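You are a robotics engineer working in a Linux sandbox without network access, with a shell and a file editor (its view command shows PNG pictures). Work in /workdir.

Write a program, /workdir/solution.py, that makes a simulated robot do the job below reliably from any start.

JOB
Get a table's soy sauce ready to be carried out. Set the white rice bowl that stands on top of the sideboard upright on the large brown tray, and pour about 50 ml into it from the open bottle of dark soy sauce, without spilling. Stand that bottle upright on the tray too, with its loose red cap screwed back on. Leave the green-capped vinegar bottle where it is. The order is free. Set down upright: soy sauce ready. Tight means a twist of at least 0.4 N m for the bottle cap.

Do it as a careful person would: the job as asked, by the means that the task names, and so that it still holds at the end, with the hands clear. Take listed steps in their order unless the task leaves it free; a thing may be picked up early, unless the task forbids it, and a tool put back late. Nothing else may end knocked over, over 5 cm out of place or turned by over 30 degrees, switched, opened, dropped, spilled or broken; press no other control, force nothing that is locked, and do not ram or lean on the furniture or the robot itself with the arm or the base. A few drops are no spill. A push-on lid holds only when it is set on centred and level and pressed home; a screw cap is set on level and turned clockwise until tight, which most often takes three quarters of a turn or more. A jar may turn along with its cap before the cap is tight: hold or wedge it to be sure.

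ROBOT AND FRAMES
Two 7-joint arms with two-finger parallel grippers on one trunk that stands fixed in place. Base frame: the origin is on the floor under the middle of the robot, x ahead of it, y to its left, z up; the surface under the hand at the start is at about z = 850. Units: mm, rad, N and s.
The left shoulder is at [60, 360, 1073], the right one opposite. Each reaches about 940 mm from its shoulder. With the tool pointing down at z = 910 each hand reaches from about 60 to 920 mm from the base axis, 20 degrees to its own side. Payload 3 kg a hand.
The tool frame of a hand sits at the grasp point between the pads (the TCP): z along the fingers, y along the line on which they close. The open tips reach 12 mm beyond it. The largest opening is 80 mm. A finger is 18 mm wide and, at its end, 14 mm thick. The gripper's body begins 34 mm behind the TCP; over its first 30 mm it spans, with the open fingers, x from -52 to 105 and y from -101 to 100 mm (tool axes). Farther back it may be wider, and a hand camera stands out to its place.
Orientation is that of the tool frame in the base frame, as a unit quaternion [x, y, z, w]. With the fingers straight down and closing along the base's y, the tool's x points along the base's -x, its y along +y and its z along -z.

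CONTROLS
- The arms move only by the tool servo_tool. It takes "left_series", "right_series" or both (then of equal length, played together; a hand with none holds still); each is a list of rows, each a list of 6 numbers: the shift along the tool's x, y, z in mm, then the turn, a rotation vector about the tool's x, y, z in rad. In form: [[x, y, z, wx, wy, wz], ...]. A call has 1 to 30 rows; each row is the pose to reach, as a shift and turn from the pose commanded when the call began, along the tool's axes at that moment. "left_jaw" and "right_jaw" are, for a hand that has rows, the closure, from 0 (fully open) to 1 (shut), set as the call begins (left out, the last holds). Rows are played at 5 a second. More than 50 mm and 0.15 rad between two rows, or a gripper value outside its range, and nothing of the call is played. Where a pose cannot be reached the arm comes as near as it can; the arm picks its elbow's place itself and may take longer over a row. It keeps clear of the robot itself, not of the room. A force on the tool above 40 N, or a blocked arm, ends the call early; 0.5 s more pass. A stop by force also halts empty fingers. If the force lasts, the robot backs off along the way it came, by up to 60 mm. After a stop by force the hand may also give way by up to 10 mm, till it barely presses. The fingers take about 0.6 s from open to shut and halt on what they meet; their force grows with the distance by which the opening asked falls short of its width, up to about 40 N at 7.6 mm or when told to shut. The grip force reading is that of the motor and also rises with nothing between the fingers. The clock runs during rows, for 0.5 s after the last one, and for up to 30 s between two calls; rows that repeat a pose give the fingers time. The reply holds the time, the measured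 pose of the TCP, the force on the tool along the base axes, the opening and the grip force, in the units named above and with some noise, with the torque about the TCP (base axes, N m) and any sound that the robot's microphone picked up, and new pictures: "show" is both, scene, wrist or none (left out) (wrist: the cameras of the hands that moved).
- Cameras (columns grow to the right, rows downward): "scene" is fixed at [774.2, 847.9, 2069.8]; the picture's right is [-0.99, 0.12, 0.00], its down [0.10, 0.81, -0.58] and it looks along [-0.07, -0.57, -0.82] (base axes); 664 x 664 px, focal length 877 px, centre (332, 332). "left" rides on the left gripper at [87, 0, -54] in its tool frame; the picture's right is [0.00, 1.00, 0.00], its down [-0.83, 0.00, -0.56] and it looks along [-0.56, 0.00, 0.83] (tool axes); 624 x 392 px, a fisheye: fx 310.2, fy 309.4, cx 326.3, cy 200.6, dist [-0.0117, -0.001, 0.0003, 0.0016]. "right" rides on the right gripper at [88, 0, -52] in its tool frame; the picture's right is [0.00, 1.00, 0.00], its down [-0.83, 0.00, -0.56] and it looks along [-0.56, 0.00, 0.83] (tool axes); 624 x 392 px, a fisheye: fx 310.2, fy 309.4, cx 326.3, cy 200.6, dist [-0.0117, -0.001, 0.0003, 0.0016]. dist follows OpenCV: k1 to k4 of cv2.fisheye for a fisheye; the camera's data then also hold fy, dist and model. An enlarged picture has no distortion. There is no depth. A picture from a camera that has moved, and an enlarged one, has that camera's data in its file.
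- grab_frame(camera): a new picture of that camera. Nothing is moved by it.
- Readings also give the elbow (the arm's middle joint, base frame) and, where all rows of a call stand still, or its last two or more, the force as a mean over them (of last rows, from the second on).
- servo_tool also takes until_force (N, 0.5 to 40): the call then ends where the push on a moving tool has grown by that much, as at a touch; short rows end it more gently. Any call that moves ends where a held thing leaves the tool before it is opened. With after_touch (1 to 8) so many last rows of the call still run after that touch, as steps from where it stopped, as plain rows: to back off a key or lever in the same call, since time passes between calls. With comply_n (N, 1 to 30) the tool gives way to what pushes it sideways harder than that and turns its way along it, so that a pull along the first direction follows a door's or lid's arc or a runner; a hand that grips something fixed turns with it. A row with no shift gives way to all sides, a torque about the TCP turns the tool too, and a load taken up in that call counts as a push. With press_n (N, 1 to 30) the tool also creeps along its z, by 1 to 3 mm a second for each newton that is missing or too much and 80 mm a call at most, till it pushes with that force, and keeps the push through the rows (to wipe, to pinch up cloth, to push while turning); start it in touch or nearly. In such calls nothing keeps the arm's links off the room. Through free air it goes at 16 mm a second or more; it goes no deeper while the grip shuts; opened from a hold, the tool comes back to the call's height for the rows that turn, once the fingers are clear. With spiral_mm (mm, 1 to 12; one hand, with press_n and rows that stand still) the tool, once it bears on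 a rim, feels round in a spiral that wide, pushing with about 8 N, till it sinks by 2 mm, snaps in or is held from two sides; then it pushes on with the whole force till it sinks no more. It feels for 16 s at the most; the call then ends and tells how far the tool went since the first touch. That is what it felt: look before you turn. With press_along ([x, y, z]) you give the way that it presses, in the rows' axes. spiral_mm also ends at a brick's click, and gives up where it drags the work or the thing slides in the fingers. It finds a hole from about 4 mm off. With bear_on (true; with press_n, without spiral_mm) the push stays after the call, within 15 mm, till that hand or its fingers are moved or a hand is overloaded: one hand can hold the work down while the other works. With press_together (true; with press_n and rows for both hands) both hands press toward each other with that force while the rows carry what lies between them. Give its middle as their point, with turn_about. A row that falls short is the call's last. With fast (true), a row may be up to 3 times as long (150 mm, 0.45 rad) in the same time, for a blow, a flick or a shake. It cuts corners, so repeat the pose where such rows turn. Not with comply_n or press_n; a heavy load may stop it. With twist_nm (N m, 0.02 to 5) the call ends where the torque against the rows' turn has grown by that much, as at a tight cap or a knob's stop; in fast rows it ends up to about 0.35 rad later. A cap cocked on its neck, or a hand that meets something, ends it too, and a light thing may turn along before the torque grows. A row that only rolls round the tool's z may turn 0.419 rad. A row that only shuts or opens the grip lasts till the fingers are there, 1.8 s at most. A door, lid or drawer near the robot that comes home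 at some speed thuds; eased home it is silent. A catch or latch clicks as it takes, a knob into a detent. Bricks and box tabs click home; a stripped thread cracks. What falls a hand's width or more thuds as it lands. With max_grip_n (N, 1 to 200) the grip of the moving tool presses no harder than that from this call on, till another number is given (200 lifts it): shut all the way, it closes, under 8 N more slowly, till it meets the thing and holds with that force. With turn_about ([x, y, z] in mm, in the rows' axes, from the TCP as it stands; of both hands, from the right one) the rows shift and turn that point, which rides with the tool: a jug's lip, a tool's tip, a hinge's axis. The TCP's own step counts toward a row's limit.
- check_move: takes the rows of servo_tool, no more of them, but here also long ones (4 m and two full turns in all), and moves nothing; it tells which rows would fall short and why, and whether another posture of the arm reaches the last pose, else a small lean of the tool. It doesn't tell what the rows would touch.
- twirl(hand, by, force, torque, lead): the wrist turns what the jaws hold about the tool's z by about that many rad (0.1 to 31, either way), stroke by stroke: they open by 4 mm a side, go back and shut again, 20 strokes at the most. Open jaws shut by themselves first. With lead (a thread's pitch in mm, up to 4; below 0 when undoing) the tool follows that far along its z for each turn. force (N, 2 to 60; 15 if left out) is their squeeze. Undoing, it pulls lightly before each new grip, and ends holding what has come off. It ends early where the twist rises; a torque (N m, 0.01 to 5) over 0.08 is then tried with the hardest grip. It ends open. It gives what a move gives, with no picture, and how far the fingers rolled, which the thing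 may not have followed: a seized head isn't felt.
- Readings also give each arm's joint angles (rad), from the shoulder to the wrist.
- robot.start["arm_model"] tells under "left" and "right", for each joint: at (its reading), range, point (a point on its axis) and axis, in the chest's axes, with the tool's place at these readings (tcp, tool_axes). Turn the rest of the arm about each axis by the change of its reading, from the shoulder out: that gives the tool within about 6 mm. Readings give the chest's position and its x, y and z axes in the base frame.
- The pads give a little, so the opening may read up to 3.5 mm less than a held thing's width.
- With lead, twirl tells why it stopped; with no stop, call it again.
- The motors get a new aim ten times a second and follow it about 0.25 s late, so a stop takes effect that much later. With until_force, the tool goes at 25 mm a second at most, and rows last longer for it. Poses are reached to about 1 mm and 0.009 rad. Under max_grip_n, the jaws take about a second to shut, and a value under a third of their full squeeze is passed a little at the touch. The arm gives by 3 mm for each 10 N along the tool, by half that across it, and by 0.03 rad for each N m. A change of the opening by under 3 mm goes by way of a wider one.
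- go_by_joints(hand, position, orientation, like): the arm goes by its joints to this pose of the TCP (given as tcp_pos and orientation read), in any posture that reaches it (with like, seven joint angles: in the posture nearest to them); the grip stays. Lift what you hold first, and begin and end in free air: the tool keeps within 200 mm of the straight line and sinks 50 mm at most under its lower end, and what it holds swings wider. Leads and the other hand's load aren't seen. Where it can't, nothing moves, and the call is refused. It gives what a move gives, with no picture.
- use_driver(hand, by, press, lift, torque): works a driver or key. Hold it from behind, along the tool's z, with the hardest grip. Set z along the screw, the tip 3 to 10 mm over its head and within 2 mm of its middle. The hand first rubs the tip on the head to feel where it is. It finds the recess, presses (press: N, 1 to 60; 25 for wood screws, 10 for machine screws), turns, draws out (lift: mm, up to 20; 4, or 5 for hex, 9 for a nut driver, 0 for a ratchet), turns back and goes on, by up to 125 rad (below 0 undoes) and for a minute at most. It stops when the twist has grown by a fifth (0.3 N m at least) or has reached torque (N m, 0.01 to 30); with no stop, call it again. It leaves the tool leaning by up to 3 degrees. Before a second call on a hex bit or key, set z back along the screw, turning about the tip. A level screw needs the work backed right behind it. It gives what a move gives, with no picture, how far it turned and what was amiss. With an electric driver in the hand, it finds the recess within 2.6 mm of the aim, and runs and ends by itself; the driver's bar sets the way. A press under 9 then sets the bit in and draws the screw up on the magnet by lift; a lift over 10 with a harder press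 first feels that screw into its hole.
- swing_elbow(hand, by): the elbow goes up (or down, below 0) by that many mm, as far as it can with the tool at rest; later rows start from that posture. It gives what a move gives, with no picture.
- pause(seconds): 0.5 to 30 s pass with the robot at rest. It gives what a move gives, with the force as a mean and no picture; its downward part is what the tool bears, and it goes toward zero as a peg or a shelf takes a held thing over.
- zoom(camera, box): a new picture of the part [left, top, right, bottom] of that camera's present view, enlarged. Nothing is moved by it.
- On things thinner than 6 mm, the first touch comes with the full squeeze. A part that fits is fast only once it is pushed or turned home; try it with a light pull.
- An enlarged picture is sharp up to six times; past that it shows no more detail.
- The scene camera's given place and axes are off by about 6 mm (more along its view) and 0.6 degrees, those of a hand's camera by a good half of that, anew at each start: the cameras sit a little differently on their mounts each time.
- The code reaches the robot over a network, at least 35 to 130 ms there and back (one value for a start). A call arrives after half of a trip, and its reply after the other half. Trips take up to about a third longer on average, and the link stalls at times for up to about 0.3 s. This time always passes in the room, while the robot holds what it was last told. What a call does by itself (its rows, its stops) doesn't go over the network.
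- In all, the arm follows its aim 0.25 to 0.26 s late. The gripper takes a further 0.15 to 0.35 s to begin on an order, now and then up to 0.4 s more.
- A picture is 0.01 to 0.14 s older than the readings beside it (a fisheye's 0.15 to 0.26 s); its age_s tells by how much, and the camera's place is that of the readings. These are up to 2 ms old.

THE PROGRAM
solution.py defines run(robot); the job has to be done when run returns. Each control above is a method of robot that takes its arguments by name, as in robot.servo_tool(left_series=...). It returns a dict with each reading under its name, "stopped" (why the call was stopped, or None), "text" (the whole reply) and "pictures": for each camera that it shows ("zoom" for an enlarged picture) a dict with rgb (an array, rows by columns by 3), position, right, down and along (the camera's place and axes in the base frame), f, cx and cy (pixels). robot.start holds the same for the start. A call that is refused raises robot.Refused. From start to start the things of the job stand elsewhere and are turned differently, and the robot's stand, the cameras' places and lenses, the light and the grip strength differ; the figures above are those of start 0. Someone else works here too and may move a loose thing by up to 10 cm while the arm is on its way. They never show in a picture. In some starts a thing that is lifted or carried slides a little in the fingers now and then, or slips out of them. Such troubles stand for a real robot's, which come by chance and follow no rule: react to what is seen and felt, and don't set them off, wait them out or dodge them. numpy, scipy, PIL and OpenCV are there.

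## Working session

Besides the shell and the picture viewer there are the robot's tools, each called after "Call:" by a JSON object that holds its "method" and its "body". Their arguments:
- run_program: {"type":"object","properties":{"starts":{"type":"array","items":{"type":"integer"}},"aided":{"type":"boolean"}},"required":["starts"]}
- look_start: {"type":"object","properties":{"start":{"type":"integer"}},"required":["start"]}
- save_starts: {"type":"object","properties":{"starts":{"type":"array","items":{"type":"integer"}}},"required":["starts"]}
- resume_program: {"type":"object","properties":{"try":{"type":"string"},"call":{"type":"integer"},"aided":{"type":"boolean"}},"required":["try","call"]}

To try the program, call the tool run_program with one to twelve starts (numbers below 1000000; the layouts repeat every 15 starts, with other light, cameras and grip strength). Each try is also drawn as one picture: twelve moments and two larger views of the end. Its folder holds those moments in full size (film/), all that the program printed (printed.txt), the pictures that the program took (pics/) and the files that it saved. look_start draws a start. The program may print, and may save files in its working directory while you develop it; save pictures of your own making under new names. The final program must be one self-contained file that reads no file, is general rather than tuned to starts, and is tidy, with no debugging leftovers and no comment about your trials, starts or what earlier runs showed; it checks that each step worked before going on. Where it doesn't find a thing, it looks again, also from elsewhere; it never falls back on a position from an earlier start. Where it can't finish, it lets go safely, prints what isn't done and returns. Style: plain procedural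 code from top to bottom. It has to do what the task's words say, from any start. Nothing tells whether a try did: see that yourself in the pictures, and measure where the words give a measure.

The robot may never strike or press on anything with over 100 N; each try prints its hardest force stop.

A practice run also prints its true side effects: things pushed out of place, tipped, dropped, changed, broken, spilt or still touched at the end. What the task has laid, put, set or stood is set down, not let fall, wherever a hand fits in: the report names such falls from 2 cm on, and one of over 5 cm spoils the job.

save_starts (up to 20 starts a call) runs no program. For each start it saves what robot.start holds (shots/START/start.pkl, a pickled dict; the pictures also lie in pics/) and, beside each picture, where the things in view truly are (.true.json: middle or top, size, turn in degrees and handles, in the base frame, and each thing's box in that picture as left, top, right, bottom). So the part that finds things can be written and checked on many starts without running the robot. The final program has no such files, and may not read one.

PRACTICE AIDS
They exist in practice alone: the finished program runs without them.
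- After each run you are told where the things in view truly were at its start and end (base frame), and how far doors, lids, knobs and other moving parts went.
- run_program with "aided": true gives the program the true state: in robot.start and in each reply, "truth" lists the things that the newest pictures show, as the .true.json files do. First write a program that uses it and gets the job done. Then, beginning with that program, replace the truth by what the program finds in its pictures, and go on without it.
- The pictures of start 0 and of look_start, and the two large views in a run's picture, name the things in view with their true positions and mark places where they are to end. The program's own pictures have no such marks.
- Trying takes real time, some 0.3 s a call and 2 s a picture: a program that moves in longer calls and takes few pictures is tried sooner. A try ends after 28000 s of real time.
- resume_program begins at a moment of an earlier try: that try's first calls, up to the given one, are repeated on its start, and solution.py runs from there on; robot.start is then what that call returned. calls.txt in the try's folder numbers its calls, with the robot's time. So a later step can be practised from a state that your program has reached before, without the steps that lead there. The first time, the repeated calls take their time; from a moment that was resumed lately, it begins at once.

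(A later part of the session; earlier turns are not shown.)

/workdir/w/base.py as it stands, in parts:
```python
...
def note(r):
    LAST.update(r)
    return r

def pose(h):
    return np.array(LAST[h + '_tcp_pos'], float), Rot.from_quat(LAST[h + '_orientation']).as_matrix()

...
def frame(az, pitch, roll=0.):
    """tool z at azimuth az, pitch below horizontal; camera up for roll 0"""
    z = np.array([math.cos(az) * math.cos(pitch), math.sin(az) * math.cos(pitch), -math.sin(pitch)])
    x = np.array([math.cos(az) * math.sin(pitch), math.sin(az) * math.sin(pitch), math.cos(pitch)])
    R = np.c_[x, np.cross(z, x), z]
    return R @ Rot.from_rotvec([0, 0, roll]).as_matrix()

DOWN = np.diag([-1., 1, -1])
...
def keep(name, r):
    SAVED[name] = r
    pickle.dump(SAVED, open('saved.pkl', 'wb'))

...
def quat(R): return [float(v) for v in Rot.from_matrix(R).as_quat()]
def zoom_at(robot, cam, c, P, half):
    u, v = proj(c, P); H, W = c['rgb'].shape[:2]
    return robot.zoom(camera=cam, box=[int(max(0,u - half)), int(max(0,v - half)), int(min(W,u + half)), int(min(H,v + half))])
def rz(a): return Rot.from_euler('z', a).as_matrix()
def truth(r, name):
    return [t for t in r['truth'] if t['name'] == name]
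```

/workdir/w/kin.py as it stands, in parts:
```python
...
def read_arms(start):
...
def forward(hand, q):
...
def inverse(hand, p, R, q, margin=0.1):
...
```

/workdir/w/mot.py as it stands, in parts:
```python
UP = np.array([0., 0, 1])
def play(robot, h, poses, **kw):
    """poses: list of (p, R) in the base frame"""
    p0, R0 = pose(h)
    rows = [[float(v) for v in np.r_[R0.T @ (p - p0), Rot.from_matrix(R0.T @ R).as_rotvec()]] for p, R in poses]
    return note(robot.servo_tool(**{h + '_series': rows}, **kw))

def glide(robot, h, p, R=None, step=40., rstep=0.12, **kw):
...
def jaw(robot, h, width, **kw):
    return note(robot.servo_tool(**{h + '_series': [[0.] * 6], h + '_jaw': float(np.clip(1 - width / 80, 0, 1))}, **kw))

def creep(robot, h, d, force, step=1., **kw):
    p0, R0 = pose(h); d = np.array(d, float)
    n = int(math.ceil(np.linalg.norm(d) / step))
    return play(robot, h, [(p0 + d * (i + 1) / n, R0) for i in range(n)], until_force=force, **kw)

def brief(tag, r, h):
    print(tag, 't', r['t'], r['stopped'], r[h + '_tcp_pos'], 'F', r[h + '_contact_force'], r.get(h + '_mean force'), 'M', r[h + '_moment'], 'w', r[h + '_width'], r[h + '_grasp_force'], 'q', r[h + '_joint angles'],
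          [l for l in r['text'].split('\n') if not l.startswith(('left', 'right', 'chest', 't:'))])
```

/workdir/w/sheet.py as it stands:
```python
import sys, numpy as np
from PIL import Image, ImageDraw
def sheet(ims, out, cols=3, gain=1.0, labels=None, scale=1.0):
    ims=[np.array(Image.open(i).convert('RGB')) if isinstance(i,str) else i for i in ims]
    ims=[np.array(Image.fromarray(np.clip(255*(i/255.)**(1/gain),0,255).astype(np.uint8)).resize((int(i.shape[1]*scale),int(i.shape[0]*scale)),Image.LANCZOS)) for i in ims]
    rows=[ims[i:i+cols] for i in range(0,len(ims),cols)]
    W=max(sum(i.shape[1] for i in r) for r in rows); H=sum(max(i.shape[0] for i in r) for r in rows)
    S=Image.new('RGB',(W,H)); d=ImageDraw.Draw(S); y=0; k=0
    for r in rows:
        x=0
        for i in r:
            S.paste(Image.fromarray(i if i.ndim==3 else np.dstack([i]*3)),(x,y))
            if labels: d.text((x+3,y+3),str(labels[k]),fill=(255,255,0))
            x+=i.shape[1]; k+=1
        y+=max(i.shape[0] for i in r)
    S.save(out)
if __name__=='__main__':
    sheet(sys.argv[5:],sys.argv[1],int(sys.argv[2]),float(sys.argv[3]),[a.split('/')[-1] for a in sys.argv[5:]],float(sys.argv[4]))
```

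Call:
{"method": "run_program", "body": {"starts": [2], "aided": true}}

```text
start 2: the program ran to its end; ended at 147 s after 47 calls; force stops 0; side effects: soy bottle tipped; soy bottle is still touched; picture: runs/006_start2/film.png
truly, at the start (base frame, mm): rice bowl middle [545.0, -153.0, 879.0], turned -95.0 degrees; tray top [712.0, 381.0, 854.0], turned 79.0 degrees; soy sauce bottle middle [552.0, 20.0, 916.0], turned -44.0 degrees; cooking pot lid middle [771.0, -470.0, 1065.0], turned -90.0 degrees; bottle cap middle [858.0, -230.0, 978.0], turned 90.0 degrees; electric cooking pot heat dial middle [641.0, -470.0, 902.0], turned to 210.0 degrees (shut 210.0, open 0.0); electric cooking pot middle [771.0, -470.0, 945.0], turned -90.0 degrees; vinegar bottle middle [858.0, -230.0, 916.0], turned 90.0 degrees; bottle cap middle [778.0, -110.0, 858.0], turned 90.0 degrees; lid middle [878.0, -80.0, 957.0], turned -95.0 degrees; electric cooking pot plug middle [988.0, -310.0, 1020.0], turned -90.0 degrees; tea tin middle [878.0, -80.0, 906.0], turned -95.0 degrees; canteen tray middle [712.0, 381.0, 861.0], turned 79.0 degrees; electric cooking pot cord middle [934.0, -356.0, 883.0]
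truly, at the end (base frame, mm): rice bowl middle [689.0, 424.0, 883.0], turned -98.0 degrees; tray top [712.0, 381.0, 854.0], turned 79.0 degrees; soy sauce bottle middle [690.0, 494.0, 947.0], turned 0.0 degrees; canteen tray middle [712.0, 381.0, 861.0], turned 79.0 degrees; lid middle [878.0, -80.0, 957.0], turned -95.0 degrees; bottle cap middle [778.0, -110.0, 858.0], turned 90.0 degrees; tea tin middle [878.0, -80.0, 906.0], turned -95.0 degrees
truly, parts that move: electric cooking pot heat dial turns from 210 (shut) to 0 (open) degrees: 210 at the start, 210 to 210 on the way, 210 at the end; top left sideboard drawer slides from 0 (shut) to 388 (open) mm: 0 at the start, 0 to 0 on the way, 0 at the end
0], 'yaw': -98.0, 'tilt': 0, 'foot_top_z': [854.0, 913.0]}
    {'name': 'soy sauce bottle', 'centre': [690.0, 495.0, 937.0], 'size': [50.0, 50.0, 133.0], 'yaw': -40.0, 'tilt': 76, 'foot_top_z': [891.0, 984.0]}
78 97.8 [0.04, 0.09, -2.39] []
    {'name': 'rice bowl', 'centre': [689.0, 424.0, 883.0], 'size': [107.0, 107.0, 59.0], 'yaw': -98.0, 'tilt': 0, 'foot_top_z': [854.0, 913.0]}
    {'name': 'soy sauce bottle', 'centre': [690.0, 496.0, 938.0], 'size': [50.0, 50.0, 133.0], 'yaw': -36.0, 'tilt': 78, 'foot_top_z': [894.0, 983.0]}
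80 106.0 [-0.06, -0.01, -2.36] []
    {'name': 'rice bowl', 'centre': [689.0, 424.0, 883.0], 'size': [107.0, 107.0, 59.0], 'yaw': -98.0, 'tilt': 0, 'foot_top_z': [854.0, 913.0]}
    {'name': 'soy sauce bottle', 'centre': [690.0, 495.0, 941.0], 'size': [50.0, 50.0, 133.0], 'yaw': -32.0, 'tilt': 80, 'foot_top_z': [899.0, 983.0]}
82 114.2 [0.05, -0.07, -2.37] []
    {'name': 'rice bowl', 'centre': [689.0, 424.0, 883.0], 'size': [107.0, 107.0, 59.0], 'yaw': -98.0, 'tilt': 0, 'foot_top_z': [854.0, 913.0]}
    {'name': 'soy sauce bottle', 'centre': [690.0, 495.0, 942.0], 'size': [50.0, 50.0, 133.0], 'yaw': -25.0, 'tilt': 82, 'foot_top_z': [902.0, 981.0]}
84 122.4 [-0.1, -0.08, -2.3] []
    {'name': 'rice bowl', 'centre': [689.0, 424.0, 883.0], 'size': [107.0, 107.0, 59.0], 'yaw': -98.0, 'tilt': 0, 'foot_top_z': [854.0, 913.0]}
    {'name': 'soy sauce bottle', 'centre': [690.0, 495.0, 943.0], 'size': [50.0, 50.0, 133.0], 'yaw': -20.0, 'tilt': 84, 'foot_top_z': [906.0, 981.0]}
86 130.6 [0.06, 0.01, -2.15] []
    {'name': 'rice bowl', 'centre': [689.0, 424.0, 883.0], 'size': [107.0, 107.0, 59.0], 'yaw': -98.0, 'tilt': 0, 'foot_top_z': [854.0, 913.0]}
    {'name': 'soy sauce bottle', 'centre': [690.0, 495.0, 944.0], 'size': [50.0, 50.0, 133.0], 'yaw': -15.0, 'tilt': 86, 'foot_top_z': [908.0, 980.0]}
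88 138.8 [-0.04, -0.06, -1.99] []
    {'name': 'rice bowl', 'centre': [689.0, 424.0, 883.0], 'size': [107.0, 107.0, 59.0], 'yaw': -98.0, 'tilt': 0, 'foot_top_z': [854.0, 913.0]}
    {'name': 'soy sauce bottle', 'centre': [690.0, 494.0, 945.0], 'size': [50.0, 50.0, 133.0], 'yaw': -8.0, 'tilt': 88, 'foot_top_z': [912.0, 979.0]}
90 147.1 [0.03, -0.1, -1.76] []
    {'name': 'rice bowl', 'centre': [689.0, 424.0, 883.0], 'size': [107.0, 107.0, 59.0], 'yaw': -98.0, 'tilt': 0, 'foot_top_z': [854.0, 913.0]}
    {'name': 'soy sauce bottle', 'centre': [690.0, 494.0, 947.0], 'size': [50.0, 50.0, 133.0], 'yaw': 0.0, 'tilt': 90, 'foot_top_z': [916.0, 978.0]}
```

```bash
cd /workdir; head -32 runs/006_start2/printed.txt | cut -c1-230; cd runs/006_start2/pics;  python3 /workdir/w/sheet.py /workdir/w/v.png 4 1.4 0.75 $(ls *_zoom.png | tail -4) $(ls *_left.png | tail -4) $(ls *_left.png | sed -n 2,4p) $(ls *_scene.png | tail -1)
```

```text
    {'name': 'rice bowl', 'centre': [545.0, -153.0, 879.0], 'size': [107.0, 107.0, 59.0], 'yaw': -95.0, 'tilt': 0, 'foot_top_z': [850.0, 909.0]}
    {'name': 'rice bowl', 'centre': [545.0, -153.0, 879.0], 'size': [107.0, 107.0, 59.0], 'yaw': -95.0, 'tilt': 0, 'foot_top_z': [850.0, 909.0]}
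down t 10.6 None [544.1, -102.2, 898.9] F [0.7, -0.5, 0.2] None M [0.02, 0.01, 0.0] w 39.9 0.1 q [0.419, 0.543, 0.349, 1.85, -0.059, 0.651, 0.749] []
shut t 12.1 None [544.6, -103.6, 900.6] F [0.9, -2.0, 2.6] [0.41, -1.32, 1.86] M [-0.21, 0.0, 0.05] w 3.7 31.1 q [0.417, 0.541, 0.353, 1.85, -0.054, 0.644, 0.745] []
up t 14.1 None [545.2, -103.3, 1066.9] F [0.4, -0.3, -2.1] None M [0.08, -0.01, 0.01] w 3.6 30.9 q [0.393, 0.335, 0.386, 1.693, 0.016, 1.016, 0.749] []
weigh t 17.7 None [545.2, -103.4, 1067.3] F [0.0, -0.8, -1.3] [0.08, -0.16, -1.49] M [0.02, -0.01, -0.04] w 3.6 31.2 q [0.393, 0.335, 0.386, 1.693, 0.016, 1.016, 0.749] []
over t 23.1 None [692.4, 470.1, 1070.7] F [0.2, 0.1, -1.3] None M [0.06, 0.0, -0.04] w 3.6 31.3 q [-0.223, 0.312, -0.002, 1.648, 0.201, 1.232, -0.298] []
    {'name': 'rice bowl', 'centre': [692.0, 422.0, 1049.0], 'size': [107.0, 107.0, 59.0], 'yaw': -98.0, 'tilt': 2, 'foot_top_z': [1018.0, 1081.0]}
low t 25.2 None [689.8, 470.5, 908.9] F [1.1, 0.1, -1.2] None M [0.06, -0.03, -0.01] w 3.6 30.9 q [-0.222, 0.485, 0.01, 1.82, 0.239, 0.892, -0.372] []
touch t 27.3 stopped in row 7 (left hand): the force on the tool changed by as much as was asked; the commanded pose now lies on the row's line, as far along as the tool got [690.1, 470.0, 905.4] F [-0.4, 0.5, 0.4] None M [-0.03, 
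open t 28.5 None [690.1, 470.0, 905.4] F [-0.5, -0.1, -0.5] [0.23, 0.0, -0.11] M [0.0, -0.01, 0.0] w 39.9 0.0 q [-0.223, 0.49, 0.01, 1.82, 0.241, 0.887, -0.375] []
    {'name': 'rice bowl', 'centre': [689.0, 423.0, 883.0], 'size': [107.0, 107.0, 59.0], 'yaw': -98.0, 'tilt': 0, 'foot_top_z': [854.0, 913.0]}
[ 0.19293941 -0.14702144  0.21190615  2.57201523  2.236752    0.85668896
  0.57680163]
pre t 35.5 None [515.4, 81.9, 1046.1] F [-0.2, -0.1, -0.1] None M [-0.02, -0.03, -0.01] w 79.5 0.0 q [0.19, -0.15, 0.216, 2.573, 2.241, 0.852, 0.581] []
pre2 t 37.4 None [517.0, 83.0, 915.6] F [0.2, 0.7, 0.2] None M [-0.05, -0.01, 0.04] w 79.5 0.0 q [0.164, 0.211, 0.19, 2.545, 2.349, 1.051, 0.244] []
in t 40.8 None [550.4, 22.1, 915.4] F [0.6, 0.8, 0.7] None M [0.0, -0.01, 0.01] w 79.5 0.0 q [0.232, 0.326, 0.236, 2.354, 2.423, 0.942, 0.25] []
shut t 42.6 None [550.5, 22.2, 915.7] F [-0.6, -0.7, -0.7] [-0.21, 0.04, 0.15] M [-0.03, 0.0, -0.03] w 48.2 31.2 q [0.232, 0.326, 0.236, 2.354, 2.423, 0.942, 0.251] []
up t 44.6 None [551.2, 21.5, 1016.4] F [0.0, -0.4, -2.7] None M [-0.04, 0.02, 0.03] w 48.2 31.2 q [0.234, 0.082, 0.265, 2.377, 2.363, 0.798, 0.452] []
    {'name': 'soy sauce bottle', 'centre': [552.0, 19.0, 1018.0], 'size': [50.0, 50.0, 133.0], 'yaw': -44.0, 'tilt': 0, 'foot_top_z': [951.0, 1084.0]}
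weigh t 65.2 None [551.9, 21.3, 1016.9] F [0.0, -0.2, -2.0] [0.01, -0.05, -2.36] M [0.02, -0.01, 0.03] w 48.2 30.7 q [0.234, 0.082, 0.265, 2.375, 2.36, 0.796, 0.456] []
carry t 71.5 None [689.2, 442.0, 994.9] F [0.8, -0.4, -2.2] None M [0.04, -0.01, -0.02] w 48.2 31.2 q [-0.353, 0.714, -0.131, 1.496, 1.189, 1.836, 0.819] []
[ 492.26196253  257.87793816 1086.77625658]
[0.63710399 0.20356197 0.14512532 1.91706503 1.4915457  0.36424656
 1.39673768]
watch t 75.2 None [569.4, 130.4, 1120.6] F [-0.7, -0.3, 0.0] None M [-0.01, 0.02, -0.03] w 80.0 0.0 q [0.667, 0.202, 0.115, 1.918, 1.48, 0.367, 1.405] []
tilt t 81.5 None [689.7, 495.2, 939.7] F [0.8, 0.7, -2.4] None M [-0.05, 0.04, 0.0] w 48.2 31.1 q [0.229, 0.492, -0.511, 1.803, 0.377, 0.949, 1.105] []
76 89.6 [0.01, -0.05, -2.37] []
    {'name': 'rice bowl', 'centre': [689.0, 424.0, 883.0], 'size': [107.0, 107.0, 59.0], 'yaw': -98.0, 'tilt': 0, 'foot_top_z': [854.0, 913.0]}
    {'name': 'soy sauce bottle', 'centre': [690.0, 495.0, 937.0], 'size': [50.0, 50.0, 133.0], 'yaw': -40.0, 'tilt': 76, 'foot_top_z': [891.0, 984.0]}
78 97.8 [0.04, 0.09, -2.39] []
    {'name': 'rice bowl', 'centre': [689.0, 424.0, 883.0], 'size': [107.0, 107.0, 59.0], 'yaw': -98.0, 'tilt': 0, 'foot_top_z': [854.0, 913.0]}
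```

View /workdir/w/v.png

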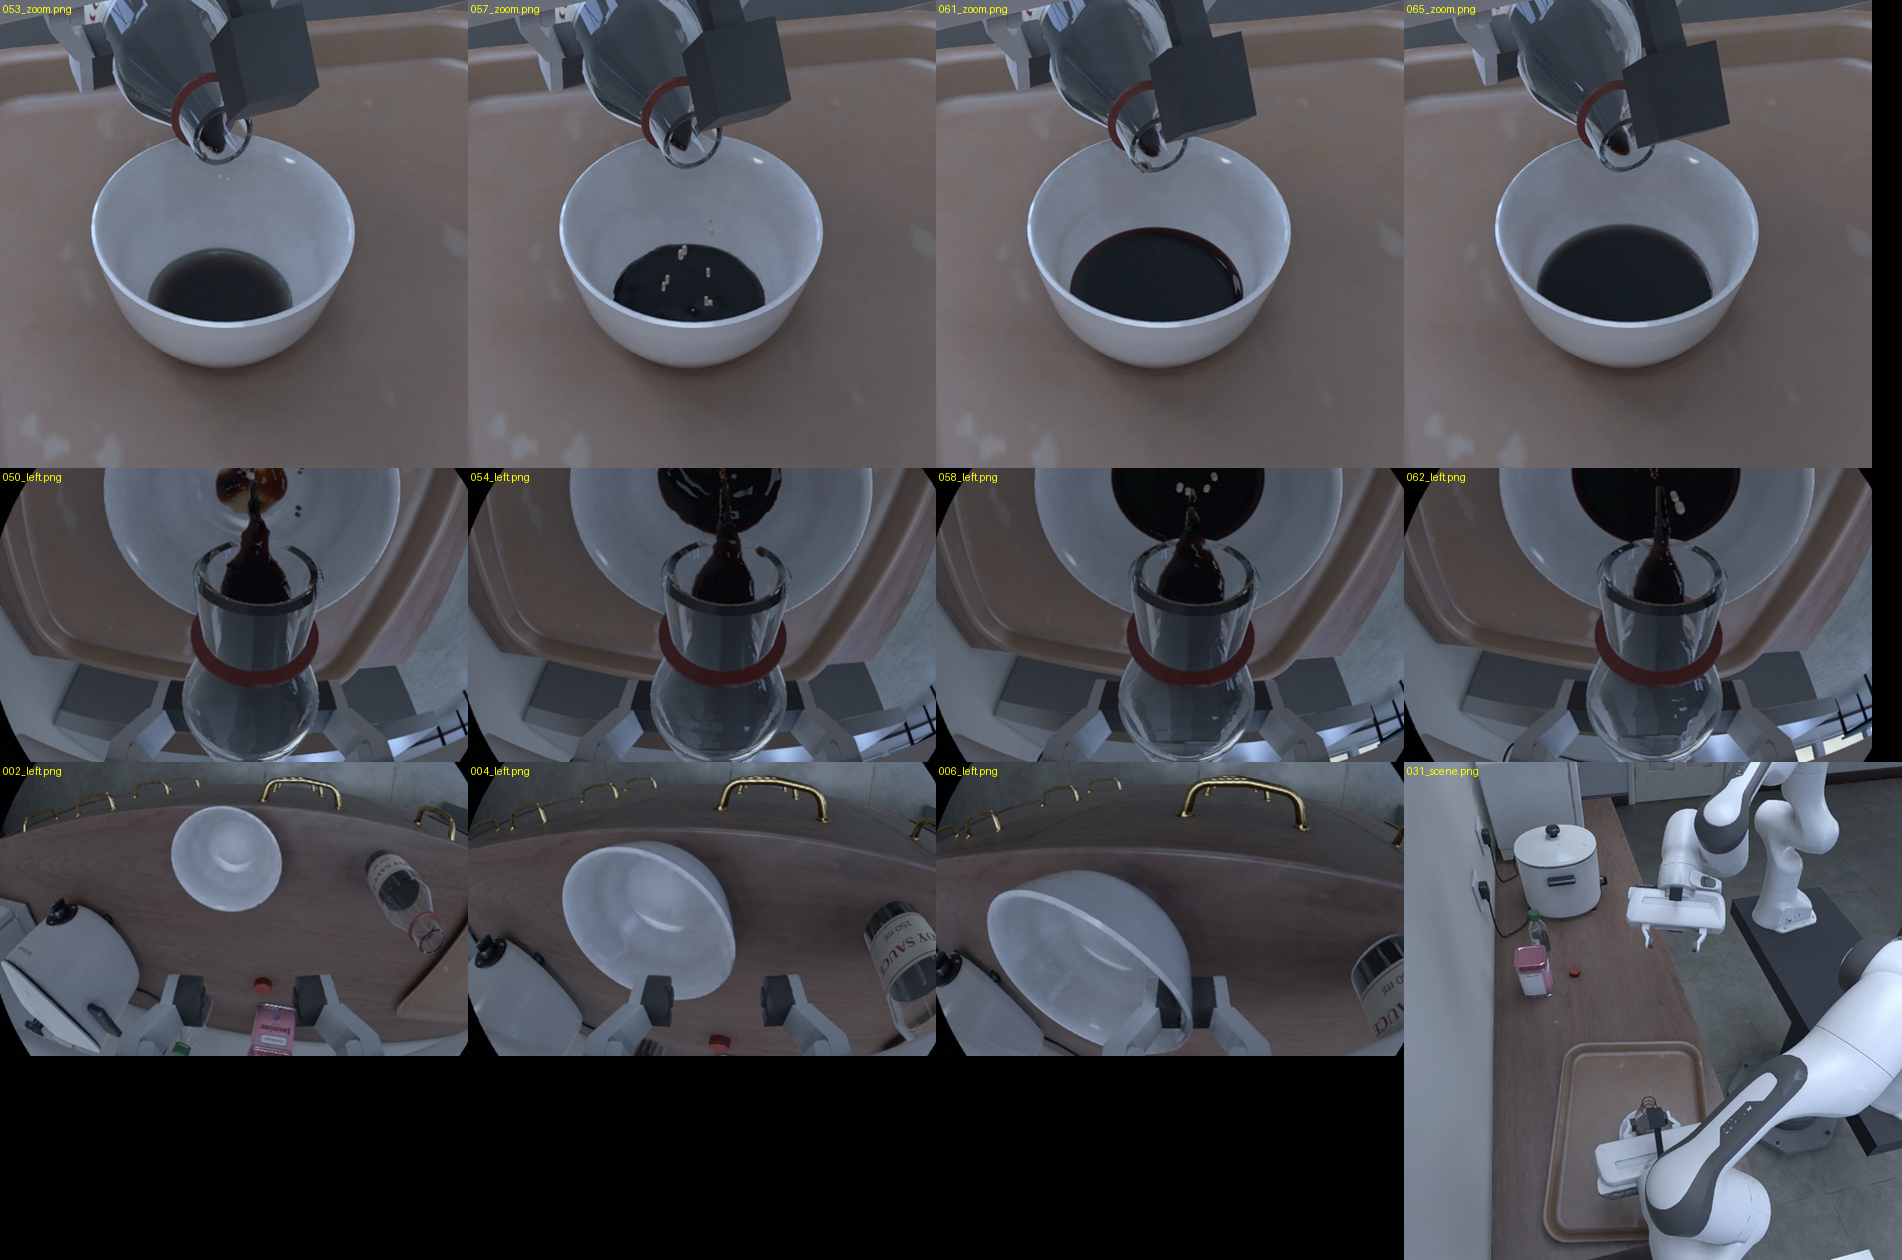

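```bash
cd /workdir; python3 - <<'EOF'
import pickle,numpy as np
exec(open('w/base.py').read()); exec(open('w/kin.py').read())
np.set_printoptions(precision=2,suppress=True,linewidth=200)
read_arms(pickle.load(open('shots/2/start.pkl','rb')))
for P in ([565,-20,908],[520,-100,908],[620,-100,908]):
  for az in (-10,-30,-45,-60,-75):
    R=frame(math.radians(az),math.radians(3))
    q=inverse('left',np.array(P,float),R,[0.3,0.4,0.2,2.2,1.8,1.0,0.3],0.15)
    print(P,az,q, None if q is None else forward('left',q)[2][[3,4]].ravel())
EOF
cat > w/e5.py <<'EOF'
def show(r, *names):
    for t in r.get('truth', []):
        if t['name'] in names: print('   ', t['name'], t['centre'], t['yaw'], t['tilt'], t['foot_top_z'])
def run(robot):
    t0 = time.time()
    note(robot.pause(seconds=0.5))
    rad = math.radians
    spot = np.array([690., 420, 854])
    az = rad(-90)
    fw = np.array([math.cos(az), math.sin(az), 0])
    def pour_pose(phi):
        R = frame(az, rad(12) + phi)
        axis = UP * math.cos(phi) + fw * math.sin(phi); side = fw * math.cos(phi) - UP * math.sin(phi)
        H = np.interp(math.degrees(phi), [0, 45, 60, 75, 90], [150, 70, 44, 30, 22])
        lip = spot + (59 + H) * UP - 8 * fw
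        return lip - 12 * side - 67 * axis - 2 * side, R
    r = play(robot, 'left', [pour_pose(rad(a)) for a in np.linspace(87, 75, 5)], show='wrist'); keep('back', r)
    for k in range(2):
        r = note(robot.pause(seconds=30)); print(r['left_mean force'], time.time() - t0)
    r = robot.grab_frame(camera='right'); keep('pool', zoom_at(robot, 'right', r['pictures']['right'], spot + 50 * UP, 52))
    r = play(robot, 'left', [pour_pose(rad(a)) for a in np.linspace(72, 0, 28)])
    glide(robot, 'right', [520, -150, 1200])
    r = note(robot.go_by_joints(hand='right', position=[600, -250, 1150], orientation=quat(DOWN), like=[0.1, 0, 0.1, 1.85, 0, 1.3, 0.2]))
    st = np.array([575., -20, 850])
    R = frame(rad(-45), rad(12)); back = np.array([1., -1, 0]) / 2 ** .5
    glide(robot, 'left', st + 150 * UP, R, step=25, rstep=0.08)
    r = glide(robot, 'left', st + 70 * UP - 2 * back, R, step=25, rstep=0.08, show='wrist'); brief('low', r, 'left'); show(r, 'soy sauce bottle')
    brief('touch', creep(robot, 'left', -10 * UP, 3), 'left')
    r = jaw(robot, 'left', 80, show='wrist'); show(r, 'soy sauce bottle')
    R = frame(rad(-45), rad(3))
    r = glide(robot, 'left', st + 58 * UP - 4 * back, R, until_force=4, show='wrist'); brief('re', r, 'left'); show(r, 'soy sauce bottle')
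    r = jaw(robot, 'left', 0, show='both'); brief('hold', r, 'left'); show(r, 'soy sauce bottle'); keep('hold', r)
    print(time.time() - t0)
    cap = np.array([778., -110, 866])
    Rr = rz(rad(10)) @ DOWN
    r = glide(robot, 'right', cap + 60 * UP, Rr, right_jaw=0.35, show='wrist'); brief('capabove', r, 'right'); show(r, 'bottle cap'); keep('capabove', r)
    c = [t for t in truth(r, 'bottle cap') if t['centre'][2] < 900][0]['centre']; cap[:2] = c[:2]
    r = glide(robot, 'right', cap, Rr, until_force=4); r = glide(robot, 'right', cap, Rr, show='wrist'); brief('capdown', r, 'right'); show(r, 'bottle cap'); keep('capdown', r)
    r = jaw(robot, 'right', 0, show='wrist'); brief('capshut', r, 'right'); show(r, 'bottle cap'); keep('capshut', r)
    r = glide(robot, 'right', cap + 200 * UP, Rr, show='wrist'); brief('capup', r, 'right'); show(r, 'bottle cap'); keep('capup', r)
    Rr = rz(rad(135)) @ DOWN
    r = glide(robot, 'right', st + 220 * UP, Rr); brief('over', r, 'right')
    r = glide(robot, 'right', st + 165 * UP, Rr, until_force=4, show='both'); brief('over', r, 'right'); show(r, 'bottle cap', 'soy sauce bottle'); keep('over', r)
    keep('overl', robot.grab_frame(camera='left'))
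    keep('overz', zoom_at(robot, 'right', r['pictures']['right'], st + 140 * UP, 80))
    keep('overs', zoom_at(robot, 'scene', r['pictures']['scene'], st + 140 * UP, 80))
    print(time.time() - t0)
EOF
cat w/base.py w/kin.py w/mot.py w/e5.py > solution.py
```

```text
[565, -20, 908] -10 None None
[565, -20, 908] -30 None None
[565, -20, 908] -45 None None
[565, -20, 908] -60 [0.23 0.47 0.27 2.26 2.5  1.1  0.15] [ 262.38  289.14 1319.34  452.66  148.61 1005.8 ]
[565, -20, 908] -75 [0.21 0.51 0.23 2.18 2.14 1.16 0.32] [ 276.3   295.47 1309.02  486.29  168.37 1002.4 ]
[520, -100, 908] -10 None None
[520, -100, 908] -30 None None
[520, -100, 908] -45 None None
[520, -100, 908] -60 [0.35 0.5  0.34 2.22 2.7  1.05 0.04] [ 256.29  259.   1313.69  416.22   73.46 1006.67]
[520, -100, 908] -75 [0.31 0.53 0.31 2.16 2.32 1.08 0.23] [ 268.54  265.94 1306.08  448.69   90.24 1004.51]
[620, -100, 908] -10 None None
[620, -100, 908] -30 None None
[620, -100, 908] -45 None None
[620, -100, 908] -60 [0.33 0.65 0.28 1.93 2.54 0.93 0.17] [ 293.11  255.87 1276.62  506.19   67.78 1005.53]
[620, -100, 908] -75 [0.31 0.69 0.25 1.86 2.16 1.01 0.39] [ 304.54  261.47 1265.7   535.38   86.91 1000.17]
```

Call:
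{"method": "resume_program", "body": {"try": "006_start2", "call": 47, "aided": true}}

```text
start 2: the program ran to its end; ended at 259 s after 25 calls; force stops 0; side effects: soy bottle is still touched; soy bottle/cap is still touched; picture: runs/007_start2/film.png
truly, at the start (base frame, mm): rice bowl middle [545.0, -153.0, 879.0], turned -95.0 degrees; tray top [712.0, 381.0, 854.0], turned 79.0 degrees; soy sauce bottle middle [552.0, 20.0, 916.0], turned -44.0 degrees; cooking pot lid middle [771.0, -470.0, 1065.0], turned -90.0 degrees; bottle cap middle [858.0, -230.0, 978.0], turned 90.0 degrees; electric cooking pot heat dial middle [641.0, -470.0, 902.0], turned to 210.0 degrees (shut 210.0, open 0.0); electric cooking pot middle [771.0, -470.0, 945.0], turned -90.0 degrees; vinegar bottle middle [858.0, -230.0, 916.0], turned 90.0 degrees; bottle cap middle [778.0, -110.0, 858.0], turned 90.0 degrees; lid middle [878.0, -80.0, 957.0], turned -95.0 degrees; electric cooking pot plug middle [988.0, -310.0, 1020.0], turned -90.0 degrees; tea tin middle [878.0, -80.0, 906.0], turned -95.0 degrees; canteen tray middle [712.0, 381.0, 861.0], turned 79.0 degrees; electric cooking pot cord middle [934.0, -356.0, 883.0]
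truly, at the end (base frame, mm): rice bowl middle [690.0, 391.0, 883.0], turned -100.0 degrees; tray top [712.0, 381.0, 854.0], turned 79.0 degrees; soy sauce bottle middle [576.0, -21.0, 917.0], turned -30.0 degrees; bottle cap middle [574.0, -19.0, 1007.0], turned -145.0 degrees; tea tin middle [878.0, -80.0, 906.0], turned -95.0 degrees; lid middle [878.0, -80.0, 957.0], turned -95.0 degrees; bottle cap middle [858.0, -230.0, 978.0], turned 90.0 degrees; vinegar bottle middle [858.0, -230.0, 916.0], turned 90.0 degrees; canteen tray middle [712.0, 381.0, 861.0], turned 79.0 degrees
truly, parts that move: electric cooking pot heat dial turns from 210 (shut) to 0 (open) degrees: 210 at the start, 210 to 210 on the way, 210 at the end; top left sideboard drawer slides from 0 (shut) to 388 (open) mm: 0 at the start, 0 to 0 on the way, 0 at the end
.6] None M [-0.03, 0.01, 0.03] w 48.0 30.6 q [0.26, 0.339, 0.328, 2.243, 2.852, 0.775, 0.063] []
    soy sauce bottle [577.0, -18.0, 941.0] -30.0 0 [874.0, 1008.0]
touch t 233.8 None [575.5, -17.2, 930.8] F [-0.2, 0.0, -1.8] None M [0.03, 0.0, 0.0] w 48.0 30.9 q [0.185, 0.374, 0.401, 2.238, 2.854, 0.784, 0.021] []
    soy sauce bottle [577.0, -19.0, 916.0] -30.0 0 [850.0, 983.0]
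re t 236.6 None [570.7, -16.7, 907.3] F [-0.3, 0.0, 0.2] None M [-0.02, -0.01, -0.01] w 80.0 0.0 q [-0.037, 0.525, 0.592, 2.288, 2.834, 1.052, -0.155] []
    soy sauce bottle [577.0, -19.0, 916.0] -30.0 0 [850.0, 983.0]
hold t 238.4 None [571.0, -16.4, 907.5] F [0.2, -1.0, -0.2] [0.39, 0.04, -0.05] M [0.0, 0.02, 0.02] w 47.9 31.0 q [-0.037, 0.524, 0.592, 2.288, 2.834, 1.052, -0.155] []
    soy sauce bottle [576.0, -21.0, 917.0] -30.0 0 [850.0, 983.0]
240.58760857582092
capabove t 241.6 None [779.2, -109.0, 925.9] F [0.0, 0.3, 0.1] None M [-0.03, 0.01, 0.01] w 52.2 0.0 q [0.251, 0.846, 0.129, 1.168, -0.103, 1.133, 0.213] []
    bottle cap [778.0, -110.0, 858.0] 90.0 0 [850.0, 866.0]
    bottle cap [858.0, -230.0, 978.0] 90.0 0 [970.0, 986.0]
capdown t 245.5 None [777.8, -110.4, 866.1] F [-0.1, 0.2, 0.2] None M [0.01, 0.01, 0.0] w 52.2 0.0 q [0.257, 0.92, 0.119, 1.194, -0.115, 1.038, 0.211] []
    bottle cap [778.0, -110.0, 858.0] 90.0 0 [850.0, 866.0]
    bottle cap [858.0, -230.0, 978.0] 90.0 0 [970.0, 986.0]
capshut t 247.3 None [777.9, -109.6, 865.8] F [-0.5, 1.0, 0.3] [0.15, 0.18, -0.05] M [0.01, 0.03, -0.01] w 28.6 31.0 q [0.26, 0.916, 0.117, 1.203, -0.119, 1.026, 0.215] []
    bottle cap [778.0, -109.0, 858.0] 90.0 0 [850.0, 866.0]
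    bottle cap [858.0, -230.0, 978.0] 90.0 0 [970.0, 986.0]
capup t 249.5 None [777.7, -110.7, 1064.9] F [-0.2, 0.2, 0.6] None M [-0.01, -0.01, -0.01] w 28.6 30.6 q [0.267, 0.791, 0.127, 0.906, -0.091, 1.457, 0.199] []
    bottle cap [778.0, -111.0, 1057.0] 89.0 1 [1049.0, 1065.0]
    bottle cap [858.0, -230.0, 978.0] 90.0 0 [970.0, 986.0]
over t 256.0 None [575.8, -21.0, 1070.3] F [-0.8, -0.2, 0.6] None M [-0.03, 0.01, 0.04] w 28.6 30.6 q [0.101, 0.236, 0.524, 1.801, -0.127, 1.134, -1.691] []
over t 258.8 None [574.2, -19.2, 1015.1] F [0.1, 0.6, -0.1] None M [-0.07, 0.02, 0.04] w 28.6 31.0 q [0.112, 0.29, 0.511, 1.88, -0.164, 1.011, -1.665] []
    soy sauce bottle [575.0, -21.0, 917.0] -30.0 0 [850.0, 983.0]
    bottle cap [574.0, -19.0, 1007.0] -145.0 0 [999.0, 1015.0]
    bottle cap [858.0, -230.0, 978.0] 90.0 0 [970.0, 986.0]
322.92278480529785
```

```bash
cd /workdir; head -8 runs/007_start2/printed.txt | cut -c1-330; cat runs/007_start2/calls.txt | tr '\n' ';' | cut -c1-1700; echo; ls -l --time-style=full-iso runs/006_start2/pics/*.png | awk '{print $7,$9}' | sed 's/runs.*pics.//' | cut -c1-8,19- | tr '\n' ' '; ls runs/007_start2/pics/*.png runs/007_start2/film;  python3 -c "
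import pickle,numpy as np,cv2,sys
sys.path.insert(0,'w'); from sheet import sheet
S=pickle.load(open('runs/007_start2/saved.pkl','rb'))
sheet([S[k]['pictures'][c]['rgb'] for k,c in (('pool','zoom'),('overz','zoom'),('overs','zoom'),('back','left'),('hold','left'),('overl','left'),('capabove','right'),('capup','right'),('over','right'))],'w/v.png',3,1.4)
"
```

```text
[0.0, 0.0, -1.86] 90.55978178977966
[-0.01, 0.01, -1.84] 152.93380856513977
low t 231.2 None [575.2, -15.9, 940.2] F [0.0, 1.3, -1.6] None M [-0.03, 0.01, 0.03] w 48.0 30.6 q [0.26, 0.339, 0.328, 2.243, 2.852, 0.775, 0.063] []
    soy sauce bottle [577.0, -18.0, 941.0] -30.0 0 [874.0, 1008.0]
touch t 233.8 None [575.5, -17.2, 930.8] F [-0.2, 0.0, -1.8] None M [0.03, 0.0, 0.0] w 48.0 30.9 q [0.185, 0.374, 0.401, 2.238, 2.854, 0.784, 0.021] []
    soy sauce bottle [577.0, -19.0, 916.0] -30.0 0 [850.0, 983.0]
re t 236.6 None [570.7, -16.7, 907.3] F [-0.3, 0.0, 0.2] None M [-0.02, -0.01, -0.01] w 80.0 0.0 q [-0.037, 0.525, 0.592, 2.288, 2.834, 1.052, -0.155] []
    soy sauce bottle [577.0, -19.0, 916.0] -30.0 0 [850.0, 983.0]
1 2.5 s servo_tool;2 6.7 s servo_tool;3 8.3 s servo_tool;4 10.6 s servo_tool;5 11.8 s servo_tool;6 13.8 s servo_tool;7 17.4 s pause;8 22.8 s servo_tool;9 24.8 s servo_tool;10 26.8 s servo_tool;11 28.1 s servo_tool;12 30.2 s servo_tool;13 31.5 s servo_tool;14 35.1 s go_by_joints;15 36.9 s servo_tool;16 40.3 s servo_tool;17 42.0 s servo_tool;18 44.0 s servo_tool;19 64.7 s pause;20 70.8 s servo_tool;21 73.7 s go_by_joints;22 74.5 s servo_tool;23 80.8 s servo_tool;24 82.2 s servo_tool;25 88.8 s pause;26 88.9 s zoom;27 90.3 s servo_tool;28 97.0 s pause;29 97.0 s zoom;30 98.5 s servo_tool;31 105.1 s pause;32 105.2 s zoom;33 106.6 s servo_tool;34 113.2 s pause;35 113.3 s zoom;36 114.8 s servo_tool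;37 121.4 s pause;38 121.5 s zoom;39 122.9 s servo_tool;40 129.6 s pause;41 129.6 s zoom;42 131.1 s servo_tool;43 137.7 s pause;44 137.8 s zoom;45 139.2 s servo_tool;46 145.9 s pause;47 145.9 s zoom;48 147.1 s pause;49 148.9 s servo_tool;50 179.5 s pause;51 210.1 s pause;52 210.2 s grab_frame;53 210.4 s zoom;54 216.8 s servo_tool;55 219.8 s servo_tool;56 222.4 s go_by_joints;57 229.0 s servo_tool;58 231.2 s servo_tool;59 233.8 s servo_tool;60 235.1 s servo_tool;61 236.6 s servo_tool;62 238.4 s servo_tool;63 241.6 s servo_tool;64 244.7 s servo_tool;65 245.5 s servo_tool;66 247.3 s servo_tool;67 249.5 s servo_tool;68 256.0 s servo_tool;69 258.8 s servo_tool;70 259.0 s grab_frame;71 259.1 s zoom;72 259.3 s zoom;

00:00:00 000_left.png 00:00:00 000_right.png 00:00:00 000_scene.png 00:00:00 002_left.png 00:00:00 004_left.png 00:00:00 006_left.png 00:00:00 011_left.png 00:00:00 017_left.png 00:00:00 021_left.png 00:00:00 022_left.png 00:00:00 024_left.png 00:00:00 025_left.png 00:00:00 031_right.png 00:00:00 031_scene.png 00:00:00 032_left.png 00:00:00 034_left.png 00:00:00 037_zoom.png 00:00:00 038_left.png 00:00:00 041_zoom.png 00:00:00 042_left.png 00:00:00 045_zoom.png 00:00:00 046_left.png 00:00:00 049_zoom.png 00:00:00 050_left.png 00:00:00 053_zoom.png 00:00:00 054_left.png 00:00:00 057_zoom.png 00:00:00 058_left.png 00:00:00 061_zoom.png 00:00:00 062_left.png 00:00:00 065_zoom.png runs/007_start2/pics/066_zoom.png
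runs/007_start2/pics/068_left.png
runs/007_start2/pics/073_right.png
runs/007_start2/pics/074_zoom.png
runs/007_start2/pics/080_left.png
runs/007_start2/pics/082_left.png
runs/007_start2/pics/084_left.png
runs/007_start2/pics/085_left.png
runs/007_start2/pics/085_scene.png
runs/007_start2/pics/086_right.png
runs/007_start2/pics/088_right.png
runs/007_start2/pics/089_right.png
runs/007_start2/pics/090_right.png
runs/007_start2/pics/093_right.png
runs/007_start2/pics/093_scene.png
runs/007_start2/pics/094_left.png
runs/007_start2/pics/095_zoom.png
runs/007_start2/pics/096_zoom.png

runs/007_start2/film:
00_0s.png
01_12s.png
02_28s.png
03_40s.png
04_71s.png
05_97s.png
06_113s.png
07_138s.png
08_180s.png
09_222s.png
10_256s.png
11_259s.png
```

View /workdir/w/v.png

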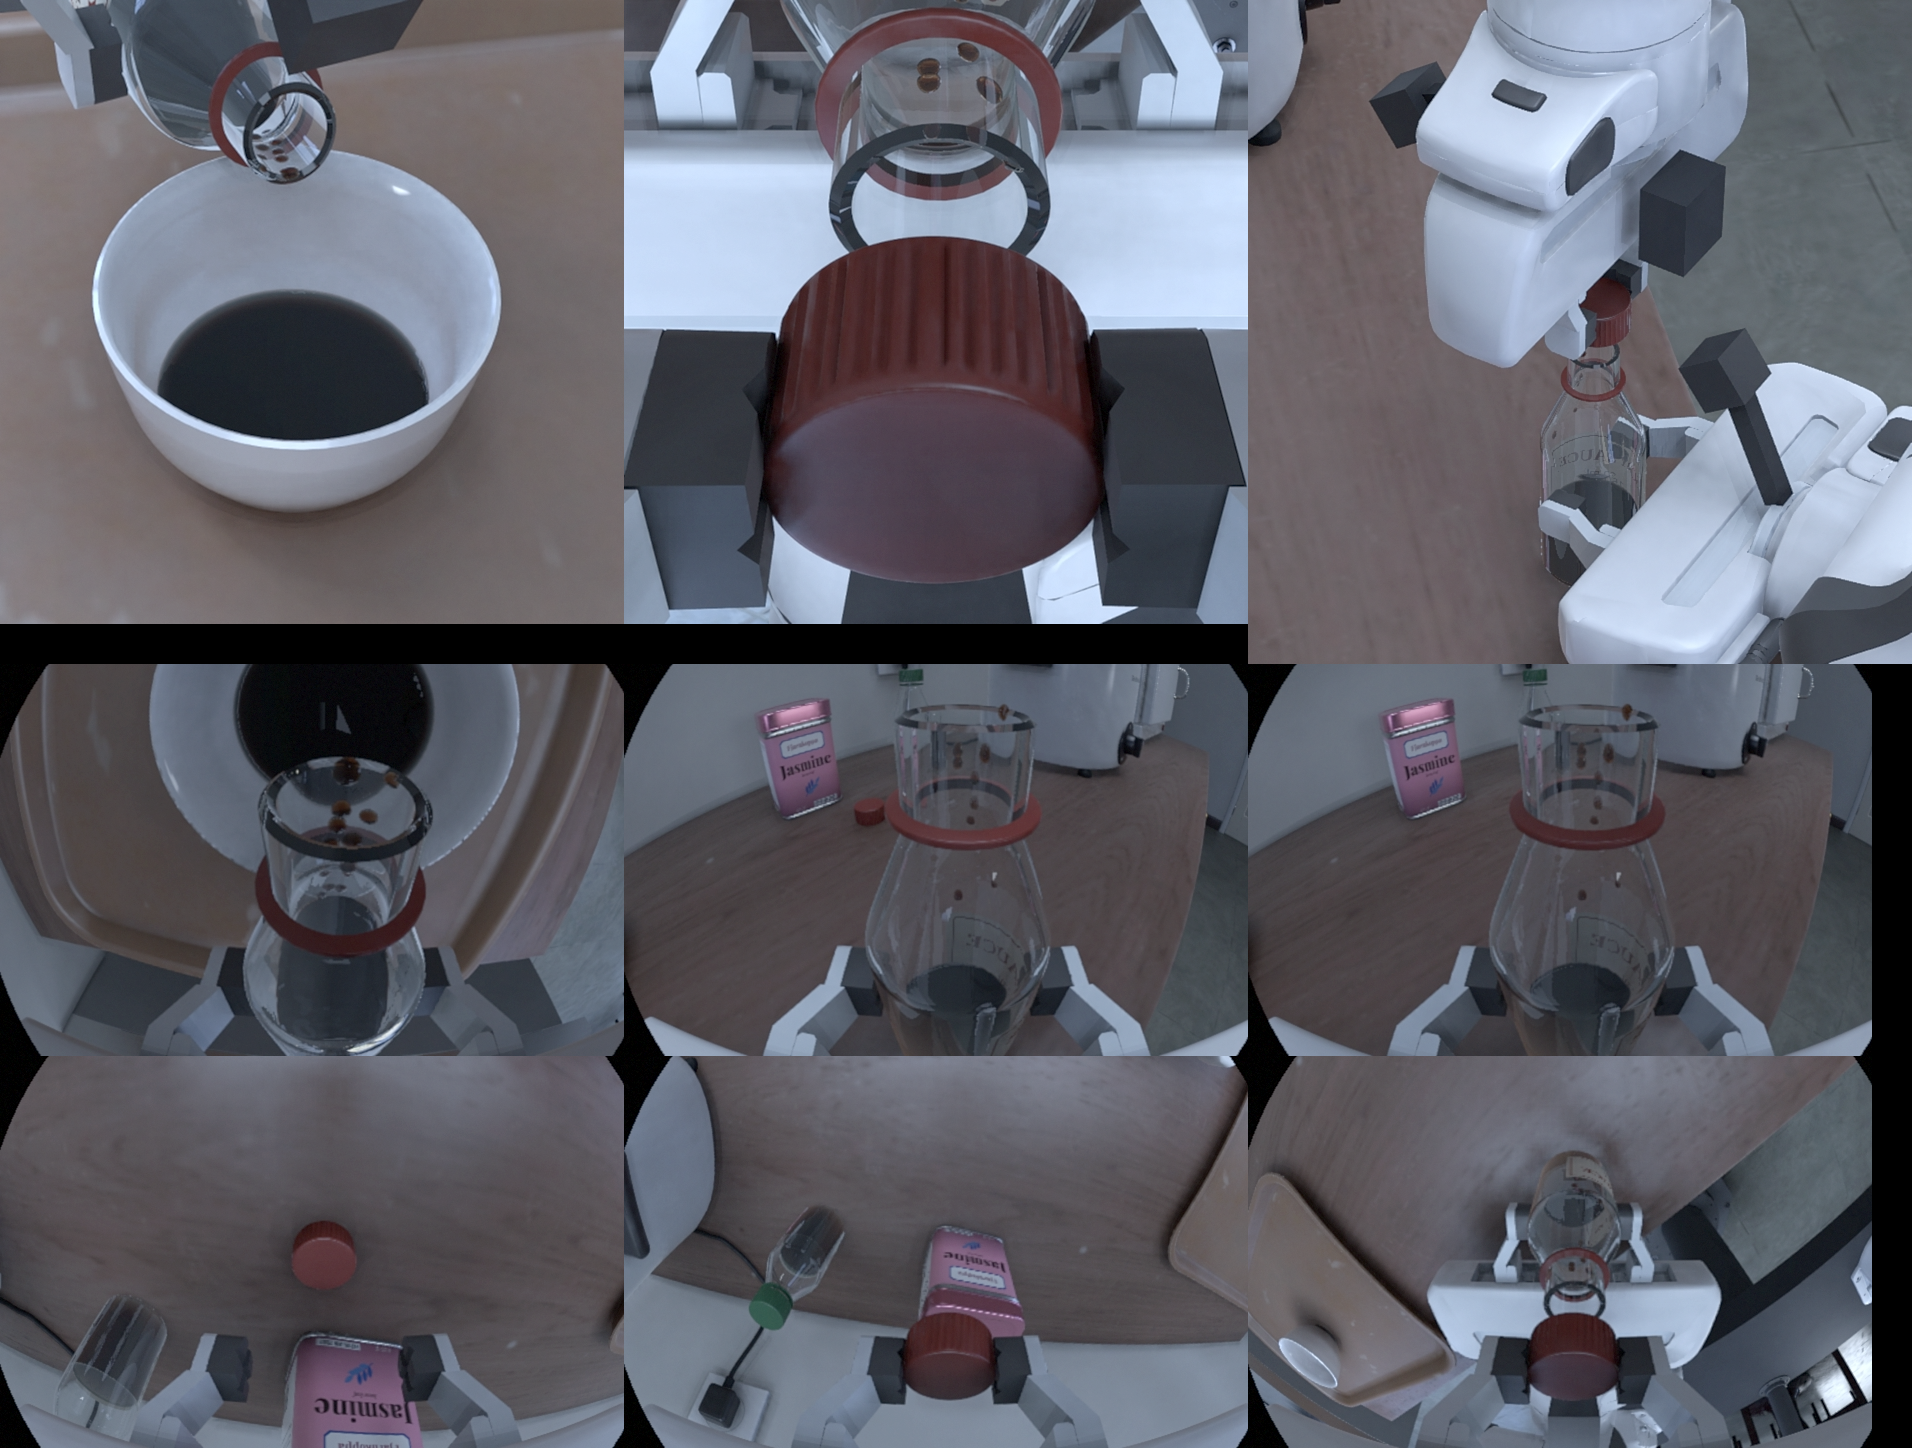

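```bash
cd /workdir; cat > w/e6.py <<'EOF'
def show(r, *names):
    for t in r.get('truth', []):
        if t['name'] in names and t['centre'][0] < 850: print('   ', t['name'], t['centre'], t['yaw'], t['tilt'], t['foot_top_z'])
def b2(tag, r):
    print(tag, 't', r['t'], (r['stopped'] or '')[:150], r['right_tcp_pos'], 'yaw %.1f' % math.degrees(math.atan2(-pose('right')[1][1, 0], -pose('right')[1][0, 0])), 'F', r['right_contact_force'], 'M', r['right_moment'], 'LM', r['left_moment'], 'w', r['right_width'],
          [l for l in r['text'].split('\n') if not l.startswith(('left', 'right', 'chest', 't:', 'stopped'))])
def run(robot):
    t0 = time.time()
    note(robot.start); read_arms(robot.start)
    rad = math.radians
    st = np.array([552., 20, 850])
    az = rad(-65)
    R = frame(az, rad(3)); back = np.array([math.cos(az), math.sin(az), 0])
    g = st + 60 * UP - 4 * back
    q = inverse('left', g - 70 * back + 130 * UP, R, [0.3, 0.4, 0.2, 2.2, 1.4, 1.2, 0.5])
    r = note(robot.go_by_joints(hand='left', position=list(g - 70 * back + 130 * UP), orientation=quat(R), like=list(q))); brief('pre', r, 'left')
    r = glide(robot, 'left', g - 60 * back + 12 * UP, R, show='wrist'); brief('pre2', r, 'left'); show(r, 'soy sauce bottle')
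    assert np.linalg.norm(np.array(truth(r, 'soy sauce bottle')[0]['centre'][:2]) - st[:2]) < 3
    brief('in', glide(robot, 'left', g, R, until_force=4), 'left')
    glide(robot, 'left', g, R)
    r = jaw(robot, 'left', 0, show='wrist'); brief('shut', r, 'left'); show(r, 'soy sauce bottle')
    st[:2] = truth(r, 'soy sauce bottle')[0]['centre'][:2]
    cap = np.array([778., -110, 866])
    Rr = rz(rad(10)) @ DOWN
    r = glide(robot, 'right', cap + 250 * UP, Rr, right_jaw=0.35)
    r = glide(robot, 'right', cap + 40 * UP, Rr, show='wrist'); show(r, 'bottle cap')
    c = [t for t in truth(r, 'bottle cap') if t['centre'][2] < 900][0]['centre']; cap[:2] = c[:2]
    r = glide(robot, 'right', cap, Rr, until_force=4); r = glide(robot, 'right', cap, Rr); brief('capdown', r, 'right')
    r = jaw(robot, 'right', 0); brief('capshut', r, 'right')
    r = glide(robot, 'right', cap + 220 * UP, Rr)
    Rr = rz(rad(115 + 30)) @ DOWN
    r = glide(robot, 'right', st + 220 * UP, Rr); b2('over', r)
    r = glide(robot, 'right', st + 156 * UP, Rr, until_force=4)
    r = glide(robot, 'right', st + 156 * UP, Rr, show='both'); b2('over', r); show(r, 'bottle cap', 'soy sauce bottle')
    print(time.time() - t0)
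    r = creep(robot, 'right', -25 * UP, 4, show='wrist'); b2('touch', r); show(r, 'bottle cap', 'soy sauce bottle')
    for k in range(8):
        rows = [[0, 0, 0, 0, 0, rad(10) * (i + 1)] for i in range(6)]
        r = note(robot.servo_tool(right_series=rows, press_n=6, twist_nm=0.55, show='wrist')); b2('turn', r); show(r, 'bottle cap', 'soy sauce bottle')
        if r['stopped']: break
        r = jaw(robot, 'right', 40); b2('open', r)
        r = glide(robot, 'right', pose('right')[0], Rr, rstep=0.3, show='wrist'); b2('back', r); show(r, 'bottle cap')
        r = jaw(robot, 'right', 0); b2('shut', r)
    r = note(robot.pause(seconds=1)); b2('end', r)
    print(time.time() - t0)
EOF
cat w/base.py w/kin.py w/mot.py w/e6.py > solution.py
```

```text
(no output)
```

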